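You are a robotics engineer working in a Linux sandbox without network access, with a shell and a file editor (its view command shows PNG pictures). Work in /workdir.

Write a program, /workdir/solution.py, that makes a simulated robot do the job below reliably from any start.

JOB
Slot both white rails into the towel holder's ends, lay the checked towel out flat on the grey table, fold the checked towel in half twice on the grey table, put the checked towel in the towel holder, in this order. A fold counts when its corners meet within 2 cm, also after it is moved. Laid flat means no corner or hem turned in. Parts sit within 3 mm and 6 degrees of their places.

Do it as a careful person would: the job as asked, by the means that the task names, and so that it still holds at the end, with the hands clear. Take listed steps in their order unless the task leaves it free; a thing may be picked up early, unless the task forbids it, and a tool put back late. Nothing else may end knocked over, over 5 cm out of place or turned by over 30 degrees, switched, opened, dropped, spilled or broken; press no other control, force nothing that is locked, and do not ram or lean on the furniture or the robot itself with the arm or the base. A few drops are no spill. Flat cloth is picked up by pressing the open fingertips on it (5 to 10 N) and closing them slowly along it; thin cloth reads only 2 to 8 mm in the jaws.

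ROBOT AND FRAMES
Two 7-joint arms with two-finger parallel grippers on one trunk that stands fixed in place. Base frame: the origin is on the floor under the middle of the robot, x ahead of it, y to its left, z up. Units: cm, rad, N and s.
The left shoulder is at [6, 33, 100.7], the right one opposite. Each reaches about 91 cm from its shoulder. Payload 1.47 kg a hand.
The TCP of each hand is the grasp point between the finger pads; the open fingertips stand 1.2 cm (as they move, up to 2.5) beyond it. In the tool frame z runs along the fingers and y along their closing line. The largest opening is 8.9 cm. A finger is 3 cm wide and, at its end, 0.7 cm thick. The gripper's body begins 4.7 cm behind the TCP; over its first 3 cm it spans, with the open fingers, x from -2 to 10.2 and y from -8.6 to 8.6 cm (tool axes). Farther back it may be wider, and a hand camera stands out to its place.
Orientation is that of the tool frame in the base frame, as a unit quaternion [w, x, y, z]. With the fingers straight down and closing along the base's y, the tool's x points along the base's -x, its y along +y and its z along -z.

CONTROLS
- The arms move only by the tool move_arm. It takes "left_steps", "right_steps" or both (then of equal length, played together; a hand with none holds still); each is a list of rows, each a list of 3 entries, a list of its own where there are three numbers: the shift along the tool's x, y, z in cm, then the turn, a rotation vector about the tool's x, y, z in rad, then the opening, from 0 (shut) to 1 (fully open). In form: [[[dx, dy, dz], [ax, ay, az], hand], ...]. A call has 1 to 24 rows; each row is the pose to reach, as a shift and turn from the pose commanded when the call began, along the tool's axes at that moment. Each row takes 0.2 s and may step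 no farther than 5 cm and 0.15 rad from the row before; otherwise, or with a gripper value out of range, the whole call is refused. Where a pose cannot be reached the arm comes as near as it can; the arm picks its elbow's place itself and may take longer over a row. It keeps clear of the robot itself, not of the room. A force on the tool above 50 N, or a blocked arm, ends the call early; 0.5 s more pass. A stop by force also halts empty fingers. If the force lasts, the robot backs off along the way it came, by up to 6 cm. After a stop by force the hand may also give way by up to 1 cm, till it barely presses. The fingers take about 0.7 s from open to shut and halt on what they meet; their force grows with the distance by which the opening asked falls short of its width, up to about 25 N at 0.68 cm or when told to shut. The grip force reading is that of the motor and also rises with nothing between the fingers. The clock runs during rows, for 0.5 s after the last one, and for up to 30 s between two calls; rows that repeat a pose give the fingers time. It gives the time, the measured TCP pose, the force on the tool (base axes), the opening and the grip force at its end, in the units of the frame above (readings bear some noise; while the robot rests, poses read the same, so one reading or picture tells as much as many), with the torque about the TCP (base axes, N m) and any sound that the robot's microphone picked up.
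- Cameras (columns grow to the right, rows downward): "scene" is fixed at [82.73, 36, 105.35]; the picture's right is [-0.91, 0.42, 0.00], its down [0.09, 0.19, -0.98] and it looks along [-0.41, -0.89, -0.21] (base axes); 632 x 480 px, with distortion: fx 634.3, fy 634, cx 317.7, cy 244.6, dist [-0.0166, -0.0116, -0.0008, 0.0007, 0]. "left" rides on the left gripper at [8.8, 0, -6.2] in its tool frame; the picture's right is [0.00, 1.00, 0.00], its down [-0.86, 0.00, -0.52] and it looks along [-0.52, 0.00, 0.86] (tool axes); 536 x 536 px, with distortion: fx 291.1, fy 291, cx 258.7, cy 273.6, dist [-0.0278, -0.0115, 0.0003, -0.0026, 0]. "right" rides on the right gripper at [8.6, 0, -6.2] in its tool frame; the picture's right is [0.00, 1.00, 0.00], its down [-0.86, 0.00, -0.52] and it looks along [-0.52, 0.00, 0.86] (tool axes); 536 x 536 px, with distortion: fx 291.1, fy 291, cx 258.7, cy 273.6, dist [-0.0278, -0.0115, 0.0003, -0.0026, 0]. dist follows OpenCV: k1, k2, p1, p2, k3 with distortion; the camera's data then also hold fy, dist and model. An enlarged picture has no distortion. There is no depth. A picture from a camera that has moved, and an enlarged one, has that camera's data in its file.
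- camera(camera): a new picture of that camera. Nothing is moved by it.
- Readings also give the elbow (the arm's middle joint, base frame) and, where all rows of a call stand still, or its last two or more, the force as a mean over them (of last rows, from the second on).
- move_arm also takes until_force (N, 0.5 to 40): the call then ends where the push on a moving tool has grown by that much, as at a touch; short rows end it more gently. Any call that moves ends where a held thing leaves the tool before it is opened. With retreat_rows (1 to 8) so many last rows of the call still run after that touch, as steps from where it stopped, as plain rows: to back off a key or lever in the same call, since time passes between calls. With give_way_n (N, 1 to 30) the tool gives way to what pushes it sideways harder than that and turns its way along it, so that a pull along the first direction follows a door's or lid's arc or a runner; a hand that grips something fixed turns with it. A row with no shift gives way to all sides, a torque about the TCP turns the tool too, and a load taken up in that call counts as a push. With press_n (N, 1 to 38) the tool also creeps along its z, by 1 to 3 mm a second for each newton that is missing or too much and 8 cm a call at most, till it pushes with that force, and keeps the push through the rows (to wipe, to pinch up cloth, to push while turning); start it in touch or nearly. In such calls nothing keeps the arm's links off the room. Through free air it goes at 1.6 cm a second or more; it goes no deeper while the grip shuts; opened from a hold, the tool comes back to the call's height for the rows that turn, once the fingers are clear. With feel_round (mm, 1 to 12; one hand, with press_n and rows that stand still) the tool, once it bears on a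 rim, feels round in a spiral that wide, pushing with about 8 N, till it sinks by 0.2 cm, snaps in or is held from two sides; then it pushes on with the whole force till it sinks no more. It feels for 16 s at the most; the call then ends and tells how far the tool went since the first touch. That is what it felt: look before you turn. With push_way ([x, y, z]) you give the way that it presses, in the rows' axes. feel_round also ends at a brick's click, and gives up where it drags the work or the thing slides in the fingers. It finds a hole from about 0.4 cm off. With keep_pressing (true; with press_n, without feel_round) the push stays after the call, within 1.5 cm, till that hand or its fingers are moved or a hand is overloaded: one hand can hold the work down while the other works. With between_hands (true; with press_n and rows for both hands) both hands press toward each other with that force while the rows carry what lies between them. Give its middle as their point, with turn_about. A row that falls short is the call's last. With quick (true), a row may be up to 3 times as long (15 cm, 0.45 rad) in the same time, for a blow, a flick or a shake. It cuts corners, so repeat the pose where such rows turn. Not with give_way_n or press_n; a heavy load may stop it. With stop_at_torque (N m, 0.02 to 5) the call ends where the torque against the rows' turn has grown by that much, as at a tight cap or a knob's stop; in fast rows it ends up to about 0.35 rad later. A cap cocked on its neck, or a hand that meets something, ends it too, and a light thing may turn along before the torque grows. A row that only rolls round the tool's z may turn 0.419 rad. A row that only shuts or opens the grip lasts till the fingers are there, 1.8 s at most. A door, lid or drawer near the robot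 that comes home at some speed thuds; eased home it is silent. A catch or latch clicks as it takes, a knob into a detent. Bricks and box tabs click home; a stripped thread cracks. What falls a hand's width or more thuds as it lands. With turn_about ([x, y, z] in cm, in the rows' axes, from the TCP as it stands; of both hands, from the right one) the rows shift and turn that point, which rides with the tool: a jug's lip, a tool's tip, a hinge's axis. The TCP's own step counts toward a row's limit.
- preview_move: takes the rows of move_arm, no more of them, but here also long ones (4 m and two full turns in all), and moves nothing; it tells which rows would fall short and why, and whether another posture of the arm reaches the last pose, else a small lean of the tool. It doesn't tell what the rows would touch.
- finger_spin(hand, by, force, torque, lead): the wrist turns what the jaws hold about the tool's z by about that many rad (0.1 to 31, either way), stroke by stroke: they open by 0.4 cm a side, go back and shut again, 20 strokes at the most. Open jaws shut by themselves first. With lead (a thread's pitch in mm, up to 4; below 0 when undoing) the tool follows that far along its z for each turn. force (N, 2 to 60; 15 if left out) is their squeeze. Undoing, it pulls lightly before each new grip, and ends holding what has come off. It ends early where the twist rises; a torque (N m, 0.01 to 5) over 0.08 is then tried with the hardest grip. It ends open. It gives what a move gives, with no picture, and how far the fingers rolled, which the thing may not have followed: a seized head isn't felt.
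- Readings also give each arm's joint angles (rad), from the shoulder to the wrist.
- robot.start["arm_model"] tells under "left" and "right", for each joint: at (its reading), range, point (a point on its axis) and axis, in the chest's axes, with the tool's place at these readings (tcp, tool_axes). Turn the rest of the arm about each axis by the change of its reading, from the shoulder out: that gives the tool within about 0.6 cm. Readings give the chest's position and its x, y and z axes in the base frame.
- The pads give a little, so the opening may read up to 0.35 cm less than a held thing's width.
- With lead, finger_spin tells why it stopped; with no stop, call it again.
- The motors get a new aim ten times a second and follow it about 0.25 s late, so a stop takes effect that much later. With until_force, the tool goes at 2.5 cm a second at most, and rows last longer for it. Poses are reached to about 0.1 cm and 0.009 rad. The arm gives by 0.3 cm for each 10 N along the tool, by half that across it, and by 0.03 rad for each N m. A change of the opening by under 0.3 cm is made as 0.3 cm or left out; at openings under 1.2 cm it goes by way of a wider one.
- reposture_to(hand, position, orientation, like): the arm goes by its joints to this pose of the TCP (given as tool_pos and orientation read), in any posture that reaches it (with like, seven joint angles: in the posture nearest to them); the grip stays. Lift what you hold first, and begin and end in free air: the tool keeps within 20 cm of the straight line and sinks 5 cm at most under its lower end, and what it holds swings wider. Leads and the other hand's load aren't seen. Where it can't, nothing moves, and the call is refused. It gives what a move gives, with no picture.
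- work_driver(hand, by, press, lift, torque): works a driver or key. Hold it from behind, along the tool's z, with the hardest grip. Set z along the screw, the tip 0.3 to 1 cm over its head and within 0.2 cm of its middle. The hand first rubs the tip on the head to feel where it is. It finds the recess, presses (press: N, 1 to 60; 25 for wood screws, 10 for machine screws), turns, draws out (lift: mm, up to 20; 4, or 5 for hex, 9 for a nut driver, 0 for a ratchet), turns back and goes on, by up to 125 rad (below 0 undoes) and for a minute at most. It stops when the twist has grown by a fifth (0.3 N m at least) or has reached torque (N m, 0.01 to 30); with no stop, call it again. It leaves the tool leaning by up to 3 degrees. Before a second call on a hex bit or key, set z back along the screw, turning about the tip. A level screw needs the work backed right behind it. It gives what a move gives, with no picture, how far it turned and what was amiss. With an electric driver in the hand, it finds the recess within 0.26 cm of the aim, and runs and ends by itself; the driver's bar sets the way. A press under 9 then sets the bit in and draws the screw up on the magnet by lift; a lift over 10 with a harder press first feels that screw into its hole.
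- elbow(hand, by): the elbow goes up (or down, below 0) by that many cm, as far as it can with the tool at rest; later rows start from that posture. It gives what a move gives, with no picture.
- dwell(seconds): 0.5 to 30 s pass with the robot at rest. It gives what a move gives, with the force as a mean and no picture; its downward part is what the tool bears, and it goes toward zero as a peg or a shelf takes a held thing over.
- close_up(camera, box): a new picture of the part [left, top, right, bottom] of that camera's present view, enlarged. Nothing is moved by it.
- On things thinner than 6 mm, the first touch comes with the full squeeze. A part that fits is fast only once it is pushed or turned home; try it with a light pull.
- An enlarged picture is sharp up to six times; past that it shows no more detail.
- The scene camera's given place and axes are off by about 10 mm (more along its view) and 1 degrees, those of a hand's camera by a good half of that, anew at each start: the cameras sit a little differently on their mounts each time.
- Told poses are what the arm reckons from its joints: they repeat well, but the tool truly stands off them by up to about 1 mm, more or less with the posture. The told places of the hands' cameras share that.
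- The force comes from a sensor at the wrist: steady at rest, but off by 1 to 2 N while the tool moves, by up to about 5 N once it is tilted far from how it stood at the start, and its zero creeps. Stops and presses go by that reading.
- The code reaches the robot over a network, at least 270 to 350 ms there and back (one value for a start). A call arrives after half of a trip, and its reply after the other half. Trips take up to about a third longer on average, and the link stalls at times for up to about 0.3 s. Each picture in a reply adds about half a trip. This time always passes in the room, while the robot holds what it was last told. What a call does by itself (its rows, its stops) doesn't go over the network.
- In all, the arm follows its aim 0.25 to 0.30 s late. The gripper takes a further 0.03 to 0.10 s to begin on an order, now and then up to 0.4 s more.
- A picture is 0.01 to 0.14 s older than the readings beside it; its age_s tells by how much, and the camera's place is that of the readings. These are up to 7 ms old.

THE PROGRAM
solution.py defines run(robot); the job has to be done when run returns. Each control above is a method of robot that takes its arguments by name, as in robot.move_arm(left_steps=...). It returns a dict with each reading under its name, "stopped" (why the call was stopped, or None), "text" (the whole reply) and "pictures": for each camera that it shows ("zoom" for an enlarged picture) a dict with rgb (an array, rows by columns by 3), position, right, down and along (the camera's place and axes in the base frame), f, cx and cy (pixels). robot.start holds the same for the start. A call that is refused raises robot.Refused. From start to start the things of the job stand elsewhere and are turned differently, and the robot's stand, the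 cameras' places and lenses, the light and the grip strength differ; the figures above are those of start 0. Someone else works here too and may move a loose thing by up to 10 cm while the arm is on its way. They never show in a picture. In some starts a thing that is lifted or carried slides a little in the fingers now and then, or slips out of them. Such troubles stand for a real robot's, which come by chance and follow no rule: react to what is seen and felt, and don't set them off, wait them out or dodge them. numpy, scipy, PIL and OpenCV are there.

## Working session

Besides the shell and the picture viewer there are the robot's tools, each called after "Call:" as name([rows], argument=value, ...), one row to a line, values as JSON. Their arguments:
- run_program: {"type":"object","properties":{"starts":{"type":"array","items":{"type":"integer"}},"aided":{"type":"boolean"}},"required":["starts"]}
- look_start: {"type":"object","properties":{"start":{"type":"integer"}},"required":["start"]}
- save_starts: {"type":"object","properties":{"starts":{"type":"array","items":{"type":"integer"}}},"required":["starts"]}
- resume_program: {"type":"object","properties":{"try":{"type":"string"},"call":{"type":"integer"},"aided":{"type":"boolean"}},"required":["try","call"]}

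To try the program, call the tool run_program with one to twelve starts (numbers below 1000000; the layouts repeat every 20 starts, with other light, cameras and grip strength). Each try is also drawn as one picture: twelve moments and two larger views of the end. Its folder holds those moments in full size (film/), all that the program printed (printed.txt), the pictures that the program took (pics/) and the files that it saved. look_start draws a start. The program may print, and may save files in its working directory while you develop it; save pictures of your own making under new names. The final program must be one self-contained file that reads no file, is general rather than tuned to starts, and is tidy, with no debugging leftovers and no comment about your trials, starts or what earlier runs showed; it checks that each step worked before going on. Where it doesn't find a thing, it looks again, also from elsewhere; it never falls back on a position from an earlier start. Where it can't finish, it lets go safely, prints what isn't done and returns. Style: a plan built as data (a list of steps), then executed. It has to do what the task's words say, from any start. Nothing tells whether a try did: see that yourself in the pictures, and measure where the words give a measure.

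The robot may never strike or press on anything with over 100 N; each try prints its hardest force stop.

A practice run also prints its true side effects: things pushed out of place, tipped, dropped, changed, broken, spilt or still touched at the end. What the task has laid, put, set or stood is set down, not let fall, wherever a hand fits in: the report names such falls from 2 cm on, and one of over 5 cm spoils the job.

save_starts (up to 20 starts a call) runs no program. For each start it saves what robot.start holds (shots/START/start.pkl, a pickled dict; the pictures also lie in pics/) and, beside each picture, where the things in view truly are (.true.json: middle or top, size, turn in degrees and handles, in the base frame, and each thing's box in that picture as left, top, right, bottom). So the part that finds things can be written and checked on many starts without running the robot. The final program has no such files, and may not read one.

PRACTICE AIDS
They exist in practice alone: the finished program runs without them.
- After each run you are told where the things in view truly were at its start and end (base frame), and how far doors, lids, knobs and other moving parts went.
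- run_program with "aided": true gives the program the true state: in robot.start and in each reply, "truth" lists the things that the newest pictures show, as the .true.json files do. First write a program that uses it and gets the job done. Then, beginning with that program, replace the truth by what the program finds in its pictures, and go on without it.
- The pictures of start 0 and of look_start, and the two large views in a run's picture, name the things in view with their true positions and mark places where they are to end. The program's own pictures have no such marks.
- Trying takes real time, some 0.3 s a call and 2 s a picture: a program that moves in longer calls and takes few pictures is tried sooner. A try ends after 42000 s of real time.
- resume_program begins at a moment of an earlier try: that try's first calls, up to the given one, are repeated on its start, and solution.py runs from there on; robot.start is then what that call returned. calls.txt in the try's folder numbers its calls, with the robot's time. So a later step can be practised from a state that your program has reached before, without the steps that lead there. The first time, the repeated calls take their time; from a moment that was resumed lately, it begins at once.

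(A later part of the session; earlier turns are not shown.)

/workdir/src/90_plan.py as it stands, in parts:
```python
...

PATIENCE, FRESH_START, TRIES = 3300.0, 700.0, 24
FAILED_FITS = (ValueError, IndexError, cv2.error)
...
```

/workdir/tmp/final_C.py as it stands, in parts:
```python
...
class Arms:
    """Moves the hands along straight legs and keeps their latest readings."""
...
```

View /workdir/runs/118_start467/film.png

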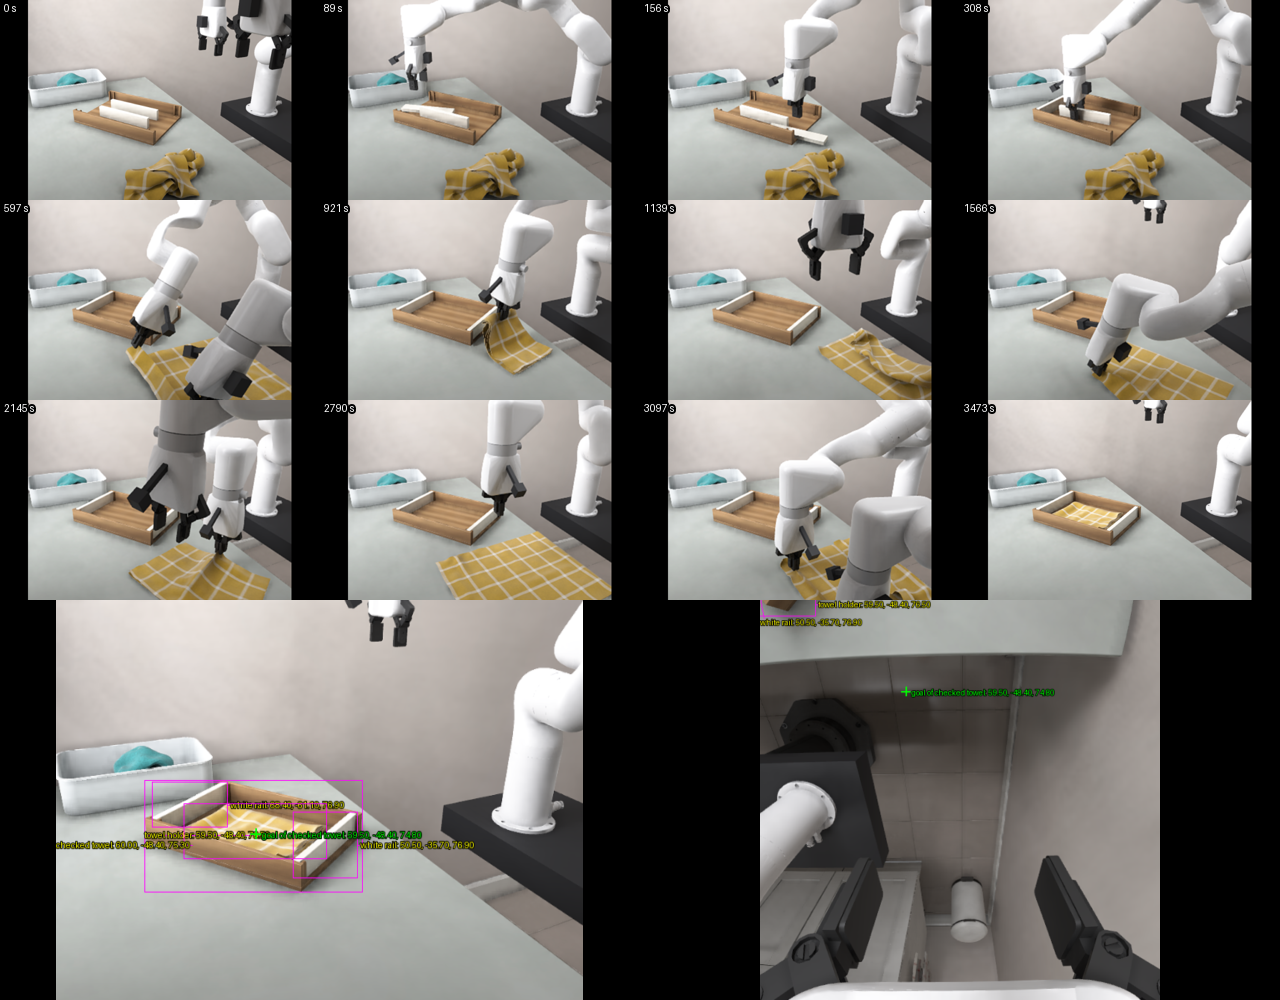

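Call:
look_start(start=0)

```text
t: 0.0
left_tool_pos: [45.76, -6.71, 102.38]
left_orientation: [0.0, 0.0, 1.0, 0.0]
left_wrist_force: [0.0, 0.0, 0.0]
left_torque: [0.0, 0.0, 0.0]
left_gripper_width: 8.89
left_finger_force: 0.1
left_joint angles: [0.588, 0.3, 0.237, 1.504, -0.072, 1.346, -2.311]
left_elbow: [16.61, 24.51, 127.2]
right_tool_pos: [18.6, -70.98, 98.81]
right_orientation: [-0.001, 0.0, 1.0, 0.001]
right_wrist_force: [0.0, 0.0, 0.0]
right_torque: [0.0, 0.0, 0.0]
right_gripper_width: 8.89
right_finger_force: 0.0
right_joint angles: [-1.236, -0.244, -0.014, 2.234, -0.003, 1.152, 1.895]
right_elbow: [5.32, -31.2, 130.41]
chest position: [0.02, 0.0, 100.7]
chest axes: [[1.0, 0.0, 0.0], [0.0, 1.0, 0.0], [0.0, 0.0, 1.0]]
pictures: runs/119_start0/pics/000_scene.png, runs/119_start0/pics/000_right.png, runs/119_start0/pics/000_left.png
```

```bash
cd /workdir; sed -i 's/^PATIENCE, FRESH_START, TRIES = 3300.0, 700.0, 24/PATIENCE, FRESH_START, TRIES = 7200.0, 700.0, 24/' src/90_plan.py; bash dev/build.sh final; cp solution.py tmp/final_D.py; diff tmp/final_C.py tmp/final_D.py
cat >> solution.py <<'E'


import time
_BEGAN, _call = time.monotonic(), Arms.call


def _limited(self, control, **arguments):
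    if self.readings["t"] > 900 or time.monotonic() - _BEGAN > 52 * 60:
        raise SystemError("practice cut-off")
    return _call(self, control, **arguments)


Arms.call = _limited
E
python3 -c "import solution"
```

```text
2263c2263
< PATIENCE, FRESH_START, TRIES = 3300.0, 700.0, 24
---
> PATIENCE, FRESH_START, TRIES = 7200.0, 700.0, 24
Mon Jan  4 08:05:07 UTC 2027
```

Call:
run_program(starts=[470,471,472,473,474,475,476,477,478,479])

```text
start 470: the program crashed; ended at 904 s after 296 calls; force stops 0; side effects: glass towel is still touched; picture: runs/120_start470/film.png
truly, at the start (base frame, cm): towel holder middle [56.8, -55.3, 76.5], turned -102.0 degrees; white rail middle [57.5, -51.8, 76.9], turned -12.0 degrees; white rail middle [56.0, -58.8, 76.9], turned -12.0 degrees; checked towel middle [51.0, -20.1, 76.3], its own corners [[41.2, -21.8, 74.1], [47.9, -29.6, 74.9], [64.2, -11.7, 74.1], [45.2, -23.6, 78.7]], 18% lying open; grey table top [63.5, -33.0, 74.0], turned 90.0 degrees; towel holder top [56.8, -55.3, 74.8], turned -102.0 degrees
truly, at the end (base frame, cm): towel holder middle [56.8, -55.3, 76.5], turned -102.0 degrees; white rail middle [72.1, -58.4, 76.9], turned -102.0 degrees; white rail middle [41.6, -52.2, 76.9], turned -102.0 degrees; checked towel middle [50.3, -11.5, 74.2], its own corners [[52.1, 8.7, 74.1], [68.3, -20.6, 74.1], [68.3, -21.1, 74.2], [52.5, 8.2, 74.6]], 52% lying open; grey table top [63.5, -33.0, 74.0], turned 90.0 degrees; towel holder top [56.8, -55.3, 74.8], turned -102.0 degrees; laundry tub middle [76.2, 19.5, 78.2], turned -111.0 degrees
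truly, parts that move: window handle turns from 0 (shut) to 90 (open) degrees: 0 at the start, 0 to 0 on the way, 0 at the end
Could not slot the second rail: stopped in row 18 (right hand): the held thing left the tool; the commanded pose is now the measured one.
Could not pinch its new middle: the jaws do not catch the lower layer.
Traceback (most recent call last):
  File "solution.py", line 2344, in run
    undone = execute(make_plan(arms), arms)
  File "solution.py", line 2329, in execute
    step.act()
    ~~~~~~~~^^
  File "solution.py", line 1969, in pinch_double
    self.pinch_ridge("right", *places["right"])
    ~~~~~~~~~~~~~~~~^^^^^^^^^^^^^^^^^^^^^^^^^^^
  File "solution.py", line 1951, in pinch_ridge
    self.work_jaws(places, [RIDGE_GAP, *np.linspace(RIDGE_GAP, RIDGE_STANDS, 5)], press_n=PRESS)
    ~~~~~~~~~~~~~~^^^^^^^^^^^^^^^^^^^^^^^^^^^^^^^^^^^^^^^^^^^^^^^^^^^^^^^^^^^^^^^^^^^^^^^^^^^^^^
  File "solution.py", line 1363, in work_jaws
    self.arms.play([{hand: (pos + axes[:, 2] * max(tip_length(gaps[0]) - tip_length(gap), 0), axes, gap)
    ~~~~~~~~~~~~~~^^^^^^^^^^^^^^^^^^^^^^^^^^^^^^^^^^^^^^^^^^^^^^^^^^^^^^^^^^^^^^^^^^^^^^^^^^^^^^^^^^^^^^
  File "solution.py", line 264, in play
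    reply = self.call("move_arm", **self._rows(part), **options)
  File "solution.py", line 2359, in _limited
    raise SystemError("practice cut-off")
SystemError: practice cut-off

start 471: the program ran to its end; ended at 618 s after 220 calls; force stops 0; side effects: none; picture: runs/120_start471/film.png
truly, at the start (base frame, cm): towel holder middle [55.1, -57.5, 76.5], turned 88.0 degrees; white rail middle [54.9, -61.1, 76.9], turned 178.0 degrees; white rail middle [55.2, -53.9, 76.9], turned 178.0 degrees; checked towel middle [56.0, -20.2, 76.3], its own corners [[46.2, -21.8, 74.1], [52.9, -29.6, 74.9], [69.2, -11.7, 74.1], [50.2, -23.6, 78.7]], 18% lying open; grey table top [68.5, -33.0, 74.0], turned 90.0 degrees; towel holder top [55.1, -57.5, 74.8], turned 88.0 degrees
truly, at the end (base frame, cm): towel holder middle [55.2, -57.6, 76.5], turned 88.0 degrees; white rail middle [39.6, -56.9, 76.9], turned 88.0 degrees; white rail middle [70.7, -58.1, 76.9], turned 88.0 degrees; checked towel middle [55.1, -57.7, 75.2], its own corners [[66.2, -65.4, 75.9], [66.7, -65.1, 75.0], [66.1, -66.1, 75.0], [66.0, -66.3, 75.7]], 26% lying open; grey table top [68.5, -33.0, 74.0], turned 90.0 degrees; towel holder top [55.2, -57.6, 74.8], turned 88.0 degrees
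The rails are slotted, and the folded towel is in the holder.

start 472: the program crashed; ended at 901 s after 294 calls; force stops 0; side effects: glass towel is still touched; picture: runs/120_start472/film.png
truly, at the start (base frame, cm): towel holder middle [48.4, -33.4, 76.5], turned 101.0 degrees; white rail middle [49.1, -36.9, 76.9], turned -169.0 degrees; white rail middle [47.8, -29.8, 76.9], turned -169.0 degrees; checked towel middle [56.0, -0.1, 76.3], its own corners [[46.2, -1.8, 74.1], [52.9, -9.6, 74.9], [69.2, 8.3, 74.1], [50.2, -3.6, 78.7]], 18% lying open; grey table top [68.5, -13.0, 74.0], turned 90.0 degrees; towel holder top [48.4, -33.4, 74.8], turned 101.0 degrees
truly, at the end (base frame, cm): towel holder middle [48.5, -33.4, 76.5], turned 101.0 degrees; white rail middle [33.2, -36.2, 76.9], turned 101.0 degrees; white rail middle [63.8, -30.5, 76.9], turned 101.0 degrees; checked towel middle [68.0, 8.1, 76.7], its own corners [[55.9, 19.2, 74.1], [68.6, 28.7, 85.1], [61.6, -7.5, 74.1], [71.8, -12.3, 74.1]], 33% lying open; grey table top [68.5, -13.0, 74.0], turned 90.0 degrees; towel holder top [48.5, -33.4, 74.8], turned 101.0 degrees; laundry tub middle [67.7, 39.4, 78.2], turned -114.0 degrees
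Could not lay the towel flat: the towel's far hem does not lie open.
Could not take it by a hem: the corners in hand do not end one hem.
Could not take the opposite corner: the towel does not hang from a corner.
Could not lay the towel flat: the towel's far hem does not lie open.
Traceback (most recent call last):
  File "solution.py", line 2344, in run
    undone = execute(make_plan(arms), arms)
  File "solution.py", line 2329, in execute
    step.act()
    ~~~~~~~~^^
  File "solution.py", line 1640, in take_hem
    self.pinch_corner("right", next_corner, "no corner lies next to the held one")
    ~~~~~~~~~~~~~~~~~^^^^^^^^^^^^^^^^^^^^^^^^^^^^^^^^^^^^^^^^^^^^^^^^^^^^^^^^^^^^^
  File "solution.py", line 1503, in pinch_corner
    for corner in find_corners() for cost, point, yaw, turn in self.corner_grips(hand, corner, extra)]
                  ~~~~~~~~~~~~^^
  File "solution.py", line 1629, in next_corner
    corners = self.glance(spot.at(2 * way, 3), 30).corners()
              ~~~~~~~~~~~^^^^^^^^^^^^^^^^^^^^^^^^^
  File "solution.py", line 1471, in glance
    self.arms.go({"right": fingertips_at("right", at_height(point + [0, -2], TABLE_Z + height), PI / 2, FULL_GAP)}, rest=1)
    ~~~~~~~~~~~~^^^^^^^^^^^^^^^^^^^^^^^^^^^^^^^^^^^^^^^^^^^^^^^^^^^^^^^^^^^^^^^^^^^^^^^^^^^^^^^^^^^^^^^^^^^^^^^^^^^^^^^^^^^
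  File "solution.py", line 284, in go
    return self.play(frames + frames[-1:] * rest, **options)
           ~~~~~~~~~^^^^^^^^^^^^^^^^^^^^^^^^^^^^^^^^^^^^^^^^
  File "solution.py", line 264, in play
    reply = self.call("move_arm", **self._rows(part), **options)
  File "solution.py", line 2359, in _limited
    raise SystemError("practice cut-off")
SystemError: practice cut-off

start 473: the program crashed; ended at 903 s after 305 calls; force stops 0; side effects: glass towel is still touched; picture: runs/120_start473/film.png
truly, at the start (base frame, cm): towel holder middle [47.0, -60.3, 76.5], turned 171.0 degrees; white rail middle [50.6, -60.9, 76.9], turned -99.0 degrees; white rail middle [43.5, -59.7, 76.9], turned -99.0 degrees; checked towel middle [46.0, -25.1, 76.3], its own corners [[36.2, -26.8, 74.1], [42.9, -34.6, 74.9], [59.2, -16.7, 74.1], [40.2, -28.6, 78.7]], 18% lying open; grey table top [58.5, -38.0, 74.0], turned 90.0 degrees; towel holder top [47.0, -60.3, 74.8], turned 171.0 degrees; laundry tub middle [54.3, 8.7, 78.2], turned -79.0 degrees
truly, at the end (base frame, cm): towel holder middle [47.1, -60.2, 76.5], turned 171.0 degrees; white rail middle [49.7, -44.9, 76.9], turned -9.0 degrees; white rail middle [44.5, -75.6, 76.9], turned -9.0 degrees; checked towel middle [34.9, -18.5, 75.6], its own corners [[54.3, -10.4, 74.2], [37.7, 3.3, 82.8], [46.9, -32.2, 74.5], [35.4, -32.2, 74.3]], 47% lying open; grey table top [58.5, -38.0, 74.0], turned 90.0 degrees; towel holder top [47.1, -60.2, 74.8], turned 171.0 degrees; laundry tub middle [54.9, 8.6, 78.2], turned -78.0 degrees
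Could not see that it lies folded in the holder: the towel's corners do not meet.
Could not see that it lies folded in the holder: the towel's corners do not meet.
Could not take it by a hem: no corner lies next to the held one.
Traceback (most recent call last):
  File "solution.py", line 2344, in run
    undone = execute(make_plan(arms), arms)
  File "solution.py", line 2329, in execute
    step.act()
    ~~~~~~~~^^
  File "solution.py", line 1640, in take_hem
    self.pinch_corner("right", next_corner, "no corner lies next to the held one")
    ~~~~~~~~~~~~~~~~~^^^^^^^^^^^^^^^^^^^^^^^^^^^^^^^^^^^^^^^^^^^^^^^^^^^^^^^^^^^^^
  File "solution.py", line 1508, in pinch_corner
    self.pinch({hand: (point, yaw)}, PINCH_GAP, least, most)
    ~~~~~~~~~~^^^^^^^^^^^^^^^^^^^^^^^^^^^^^^^^^^^^^^^^^^^^^^
  File "solution.py", line 1385, in pinch
    self.work_jaws(places, [gap, *np.linspace(gap, 1.4, 6), 0.0], press_n=PRESS)
    ~~~~~~~~~~~~~~^^^^^^^^^^^^^^^^^^^^^^^^^^^^^^^^^^^^^^^^^^^^^^^^^^^^^^^^^^^^^^
  File "solution.py", line 1363, in work_jaws
    self.arms.play([{hand: (pos + axes[:, 2] * max(tip_length(gaps[0]) - tip_length(gap), 0), axes, gap)
    ~~~~~~~~~~~~~~^^^^^^^^^^^^^^^^^^^^^^^^^^^^^^^^^^^^^^^^^^^^^^^^^^^^^^^^^^^^^^^^^^^^^^^^^^^^^^^^^^^^^^
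  File "solution.py", line 264, in play
    reply = self.call("move_arm", **self._rows(part), **options)
  File "solution.py", line 2359, in _limited
    raise SystemError("practice cut-off")
SystemError: practice cut-off

start 474: the program ran to its end; ended at 669 s after 238 calls; force stops 0; side effects: none; picture: runs/120_start474/film.png
truly, at the start (base frame, cm): towel holder middle [48.7, -38.6, 76.5], turned -19.0 degrees; white rail middle [45.3, -37.4, 76.9], turned 71.0 degrees; white rail middle [52.1, -39.8, 76.9], turned 71.0 degrees; checked towel middle [51.0, -5.1, 76.3], its own corners [[41.2, -6.8, 74.1], [47.9, -14.6, 74.9], [64.2, 3.3, 74.1], [45.2, -8.6, 78.7]], 18% lying open; grey table top [63.5, -18.0, 74.0], turned 90.0 degrees; towel holder top [48.7, -38.6, 74.8], turned -19.0 degrees; teal t-shirt middle [65.6, -76.8, 77.6], its own corners (two of the hem, then the upper outer ends) [[67.0, -85.0, 74.6], [65.2, -78.1, 74.5], [76.0, -72.1, 74.5], [58.2, -82.5, 74.5]], the middle of its top edge [68.1, -69.0, 75.0], 19% lying open; laundry tub middle [66.5, -77.6, 78.2], turned -90.0 degrees
truly, at the end (base frame, cm): towel holder middle [48.8, -38.5, 76.5], turned -19.0 degrees; white rail middle [54.0, -23.9, 76.9], turned -20.0 degrees; white rail middle [43.6, -53.3, 76.9], turned -19.0 degrees; checked towel middle [49.0, -39.4, 75.2], its own corners [[59.9, -31.4, 76.3], [60.0, -30.8, 75.0], [60.5, -31.9, 75.1], [60.5, -32.3, 75.5]], 26% lying open; grey table top [63.5, -18.0, 74.0], turned 90.0 degrees; towel holder top [48.8, -38.5, 74.8], turned -19.0 degrees
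Could not slot the second rail: stopped in row 9 (right hand): the held thing left the tool; the commanded pose is now the measured one.
Could not see that it lies folded in the holder: the towel's corners do not meet.
The rails are slotted, and the folded towel is in the holder.

start 475: the program ran to its end; ended at 805 s after 288 calls; force stops 0; side effects: none; picture: runs/120_start475/film.png
truly, at the start (base frame, cm): towel holder middle [56.2, -51.6, 76.5], turned -74.0 degrees; white rail middle [55.2, -48.1, 76.9], turned 16.0 degrees; white rail middle [57.2, -55.1, 76.9], turned 16.0 degrees; checked towel middle [51.0, -10.1, 76.3], its own corners [[41.2, -11.8, 74.1], [47.9, -19.6, 74.9], [64.2, -1.7, 74.1], [45.2, -13.6, 78.7]], 18% lying open; grey table top [63.5, -23.0, 74.0], turned 90.0 degrees; towel holder top [56.2, -51.6, 74.8], turned -74.0 degrees
truly, at the end (base frame, cm): towel holder middle [56.3, -51.6, 76.5], turned -73.0 degrees; white rail middle [71.2, -47.2, 76.9], turned -73.0 degrees; white rail middle [41.4, -56.0, 76.9], turned -73.0 degrees; checked towel middle [56.5, -51.8, 75.2], its own corners [[69.2, -56.5, 75.3], [69.3, -56.5, 74.9], [70.0, -55.5, 74.9], [69.3, -55.9, 75.5]], 26% lying open; grey table top [63.5, -23.0, 74.0], turned 90.0 degrees; towel holder top [56.3, -51.6, 74.8], turned -73.0 degrees
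Could not lay the towel flat: the towel's far hem does not lie open.
The rails are slotted, and the folded towel is in the holder.

start 476: the program ran to its end; ended at 787 s after 266 calls; force stops 0; side effects: none; picture: runs/120_start476/film.png
truly, at the start (base frame, cm): towel holder middle [44.7, -53.3, 76.5], turned 93.0 degrees; white rail middle [44.9, -56.9, 76.9], turned -177.0 degrees; white rail middle [44.5, -49.7, 76.9], turned -177.0 degrees; checked towel middle [46.0, -15.2, 76.3], its own corners [[36.2, -16.8, 74.1], [42.9, -24.6, 74.9], [59.2, -6.7, 74.1], [40.2, -18.6, 78.7]], 18% lying open; grey table top [58.5, -28.0, 74.0], turned 90.0 degrees; towel holder top [44.7, -53.3, 74.8], turned 93.0 degrees; laundry tub middle [63.4, 28.4, 78.2], turned -97.0 degrees
truly, at the end (base frame, cm): towel holder middle [44.8, -53.3, 76.5], turned 93.0 degrees; white rail middle [29.3, -54.1, 76.9], turned 93.0 degrees; white rail middle [60.4, -52.6, 76.9], turned 93.0 degrees; checked towel middle [44.4, -53.7, 75.2], its own corners [[55.9, -61.2, 75.9], [55.9, -61.0, 75.7], [56.6, -60.1, 74.9], [55.8, -60.4, 76.0]], 26% lying open; grey table top [58.5, -28.0, 74.0], turned 90.0 degrees
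Could not take it by a hem: no corner lies next to the held one.
The rails are slotted, and the folded towel is in the holder.

start 477: the program crashed; ended at 902 s after 305 calls; force stops 0; side effects: none; picture: runs/120_start477/film.png
truly, at the start (base frame, cm): towel holder middle [52.0, -41.1, 76.5], turned 90.0 degrees; white rail middle [52.0, -44.7, 76.9], turned -180.0 degrees; white rail middle [51.9, -37.5, 76.9], turned -180.0 degrees; checked towel middle [46.0, -5.1, 76.3], its own corners [[36.2, -6.8, 74.1], [42.9, -14.6, 74.9], [59.2, 3.3, 74.1], [40.2, -8.6, 78.7]], 18% lying open; grey table top [58.5, -18.0, 74.0], turned 90.0 degrees; towel holder top [52.0, -41.1, 74.8], turned 90.0 degrees; laundry tub middle [52.3, 28.8, 78.2], turned -66.0 degrees; teal t-shirt middle [60.6, -76.8, 77.6], its own corners (two of the hem, then the upper outer ends) [[62.0, -85.0, 74.6], [60.2, -78.1, 74.5], [71.0, -72.1, 74.5], [53.2, -82.5, 74.5]], the middle of its top edge [63.1, -69.0, 75.0], 19% lying open
truly, at the end (base frame, cm): towel holder middle [51.9, -41.1, 76.5], turned 90.0 degrees; white rail middle [36.4, -41.1, 76.9], turned 90.0 degrees; white rail middle [67.5, -41.1, 76.9], turned 90.0 degrees; checked towel middle [53.5, -3.2, 74.2], its own corners [[56.8, 17.0, 74.1], [70.6, -13.5, 74.1], [70.7, -14.1, 74.2], [57.1, 16.5, 74.5]], 52% lying open; grey table top [58.5, -18.0, 74.0], turned 90.0 degrees; towel holder top [51.9, -41.1, 74.8], turned 90.0 degrees; laundry tub middle [52.3, 28.8, 78.2], turned -66.0 degrees
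truly, parts that move: window handle turns from 0 (shut) to 90 (open) degrees: 0 at the start, 0 to 0 on the way, 0 at the end
Could not slot the second rail: stopped in row 18 (right hand): the held thing left the tool; the commanded pose is now the measured one.
Could not pinch its new middle: the jaws do not catch the lower layer.
Traceback (most recent call last):
  File "solution.py", line 2344, in run
    undone = execute(make_plan(arms), arms)
  File "solution.py", line 2329, in execute
    step.act()
    ~~~~~~~~^^
  File "solution.py", line 2044, in fold
    self.arms.park()
    ~~~~~~~~~~~~~~^^
  File "solution.py", line 318, in park
    self.call("reposture_to", hand=hand, position=PARKED[hand].pos.tolist(), orientation=[w, x, y, z], like=PLAIN_POSTURE[hand])
    ~~~~~~~~~^^^^^^^^^^^^^^^^^^^^^^^^^^^^^^^^^^^^^^^^^^^^^^^^^^^^^^^^^^^^^^^^^^^^^^^^^^^^^^^^^^^^^^^^^^^^^^^^^^^^^^^^^^^^^^^^^^^
  File "solution.py", line 2359, in _limited
    raise SystemError("practice cut-off")
SystemError: practice cut-off

start 478: the program ran to its end; ended at 592 s after 211 calls; force stops 0; side effects: none; picture: runs/120_start478/film.png
truly, at the start (base frame, cm): towel holder middle [50.9, -49.9, 76.5], turned 121.0 degrees; white rail middle [52.7, -53.0, 76.9], turned -149.0 degrees; white rail middle [49.0, -46.8, 76.9], turned -149.0 degrees; checked towel middle [51.0, -10.1, 76.3], its own corners [[41.2, -11.8, 74.1], [47.9, -19.6, 74.9], [64.2, -1.7, 74.1], [45.2, -13.6, 78.7]], 18% lying open; grey table top [63.5, -23.0, 74.0], turned 90.0 degrees; towel holder top [50.9, -49.9, 74.8], turned 121.0 degrees
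truly, at the end (base frame, cm): towel holder middle [50.9, -50.0, 76.5], turned 121.0 degrees; white rail middle [37.6, -58.0, 76.9], turned 121.0 degrees; white rail middle [64.3, -42.0, 76.9], turned 121.0 degrees; checked towel middle [50.7, -50.5, 75.2], its own corners [[64.0, -51.0, 76.1], [64.5, -50.1, 75.4], [64.4, -51.9, 75.4], [64.2, -52.0, 75.7]], 27% lying open; grey table top [63.5, -23.0, 74.0], turned 90.0 degrees; towel holder top [50.9, -50.0, 74.8], turned 121.0 degrees
The rails are slotted, and the folded towel is in the holder.

start 479: the program crashed; ended at 902 s after 298 calls; force stops 0; side effects: none; picture: runs/120_start479/film.png
truly, at the start (base frame, cm): towel holder middle [47.1, -39.7, 76.5], turned -130.0 degrees; white rail middle [49.5, -36.9, 76.9], turned -40.0 degrees; white rail middle [44.8, -42.4, 76.9], turned -40.0 degrees; checked towel middle [51.0, -5.1, 76.3], its own corners [[41.2, -6.8, 74.1], [47.9, -14.6, 74.9], [64.2, 3.3, 74.1], [45.2, -8.6, 78.7]], 18% lying open; grey table top [63.5, -18.0, 74.0], turned 90.0 degrees; towel holder top [47.1, -39.7, 74.8], turned -130.0 degrees
truly, at the end (base frame, cm): towel holder middle [46.8, -40.2, 76.5], turned -130.0 degrees; white rail middle [34.9, -30.2, 76.9], turned 51.0 degrees; white rail middle [58.9, -50.0, 76.9], turned 51.0 degrees; checked towel middle [54.4, -0.1, 75.1], its own corners [[48.5, 1.2, 75.2], [74.4, -1.8, 75.3], [43.0, 5.4, 74.1], [50.7, -5.8, 74.1]], 35% lying open; grey table top [63.5, -18.0, 74.0], turned 90.0 degrees; towel holder top [46.8, -40.2, 74.8], turned -130.0 degrees; laundry tub middle [58.5, 35.0, 78.2], turned -79.0 degrees
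Could not see that it lies folded in the holder: the towel's corners do not meet.
Could not see that it lies folded in the holder: the towel's corners do not meet.
Could not take the opposite corner: the towel is not in sight.
Could not take the opposite corner: the towel does not hang from a corner.
Traceback (most recent call last):
  File "solution.py", line 2344, in run
    undone = execute(make_plan(arms), arms)
  File "solution.py", line 2329, in execute
    step.act()
    ~~~~~~~~^^
  File "solution.py", line 1563, in take_corner
    edges = self.pinch_corner("left", self.heap_corners, "no corner of the towel is in sight").edges
            ~~~~~~~~~~~~~~~~~^^^^^^^^^^^^^^^^^^^^^^^^^^^^^^^^^^^^^^^^^^^^^^^^^^^^^^^^^^^^^^^^^
  File "solution.py", line 1508, in pinch_corner
    self.pinch({hand: (point, yaw)}, PINCH_GAP, least, most)
    ~~~~~~~~~~^^^^^^^^^^^^^^^^^^^^^^^^^^^^^^^^^^^^^^^^^^^^^^
  File "solution.py", line 1384, in pinch
    self.touch_down(places, gap, ground)
    ~~~~~~~~~~~~~~~^^^^^^^^^^^^^^^^^^^^^
  File "solution.py", line 1379, in touch_down
    self.descend(self.over(places, TABLE_Z + 0.4, gap), ground)
    ~~~~~~~~~~~~^^^^^^^^^^^^^^^^^^^^^^^^^^^^^^^^^^^^^^^^^^^^^^^
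  File "solution.py", line 1368, in descend
    if not self.arms.go(leg, step=1.2, until_force=8) and max(self.arms.fingertips(hand)[2] for hand in leg) > ground + 3:
           ~~~~~~~~~~~~^^^^^^^^^^^^^^^^^^^^^^^^^^^^^^
  File "solution.py", line 284, in go
    return self.play(frames + frames[-1:] * rest, **options)
           ~~~~~~~~~^^^^^^^^^^^^^^^^^^^^^^^^^^^^^^^^^^^^^^^^
  File "solution.py", line 264, in play
    reply = self.call("move_arm", **self._rows(part), **options)
  File "solution.py", line 2359, in _limited
    raise SystemError("practice cut-off")
SystemError: practice cut-off
```

```bash
cd /workdir; cp tmp/final_D.py solution.py; diff tmp/final_C.py solution.py; python3 -c "import solution; print(solution.run)"; python3 dev/undef.py; grep -n -i -E "practice|cut-off|import time|pickle|truth|open\(" solution.py; tail -12 solution.py; python3 - <<'E'
import itertools, math
D={471:([[66.2,-65.4,75.9],[66.7,-65.1,75.0],[66.1,-66.1,75.0],[66.0,-66.3,75.7]],[55.2,-57.6],[[39.6,-56.9],[70.7,-58.1]]),
474:([[59.9,-31.4,76.3],[60.0,-30.8,75.0],[60.5,-31.9,75.1],[60.5,-32.3,75.5]],[48.8,-38.5],[[54.0,-23.9],[43.6,-53.3]]),
475:([[69.2,-56.5,75.3],[69.3,-56.5,74.9],[70.0,-55.5,74.9],[69.3,-55.9,75.5]],[56.3,-51.6],[[71.2,-47.2],[41.4,-56.0]]),
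476:([[55.9,-61.2,75.9],[55.9,-61.0,75.7],[56.6,-60.1,74.9],[55.8,-60.4,76.0]],[44.8,-53.3],[[29.3,-54.1],[60.4,-52.6]]),
478:([[64.0,-51.0,76.1],[64.5,-50.1,75.4],[64.4,-51.9,75.4],[64.2,-52.0,75.7]],[50.9,-50.0],[[37.6,-58.0],[64.3,-42.0]])}
for s,(C,h,R) in D.items(): print(s,'%.2f'%max(math.dist(a,b) for a,b in itertools.combinations(C,2)),[round(math.dist(h,r),2) for r in R])
E
echo rail slips; grep -l -E "slot the .* left the tool" runs/118_*/printed.txt runs/120_*/printed.txt | wc -l; echo towel slips; for f in runs/118_*/printed.txt runs/120_*/printed.txt; do grep -v rail $f | grep -q -E "left the (tool|jaws)" && echo $f; done
```

```text
2263c2263
< PATIENCE, FRESH_START, TRIES = 3300.0, 700.0, 24
---
> PATIENCE, FRESH_START, TRIES = 7200.0, 700.0, 24
<function run at 0x7fb077b98680>
undefined set()
unused set()
unknown attrs set()
    return plan[index:]


def run(robot):
    arms = Arms(robot)
    undone = execute(make_plan(arms), arms)
    if undone:
        with contextlib.suppress(Trouble):
            clear_away(arms)
        print("Not done: " + "; ".join(step.name for step in undone) + ".")
    else:
        print("The rails are slotted, and the folded towel is in the holder.")
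471 1.56 [15.62, 15.51]
474 1.66 [15.5, 15.69]
475 1.34 [15.54, 15.54]
476 1.64 [15.52, 15.62]
478 1.95 [15.52, 15.61]
rail slips
7
towel slips
runs/118_start462/printed.txt
runs/118_start468/printed.txt
```

View /workdir/runs/120_start478/film.png

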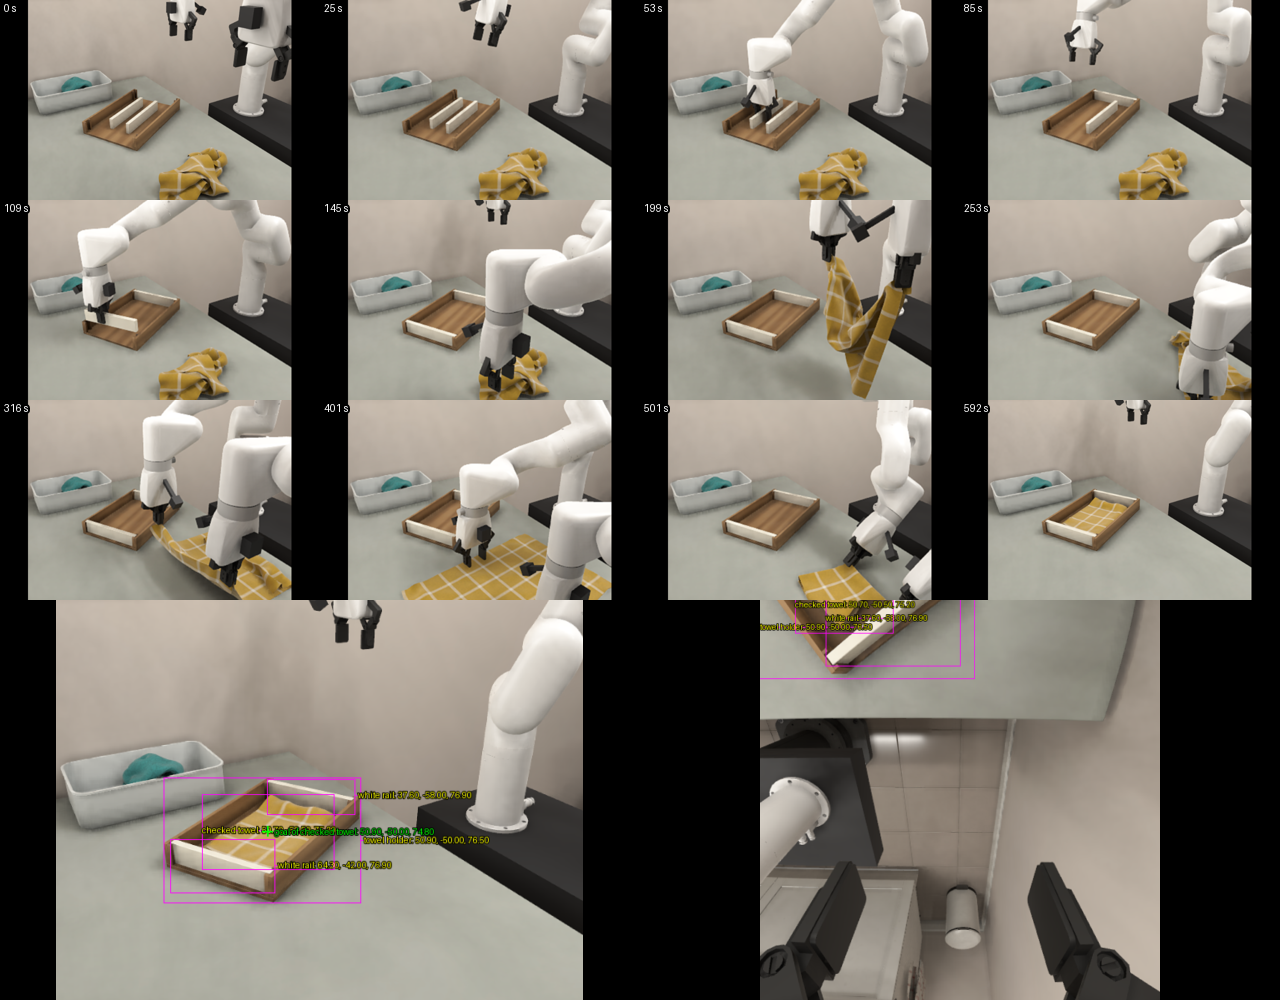

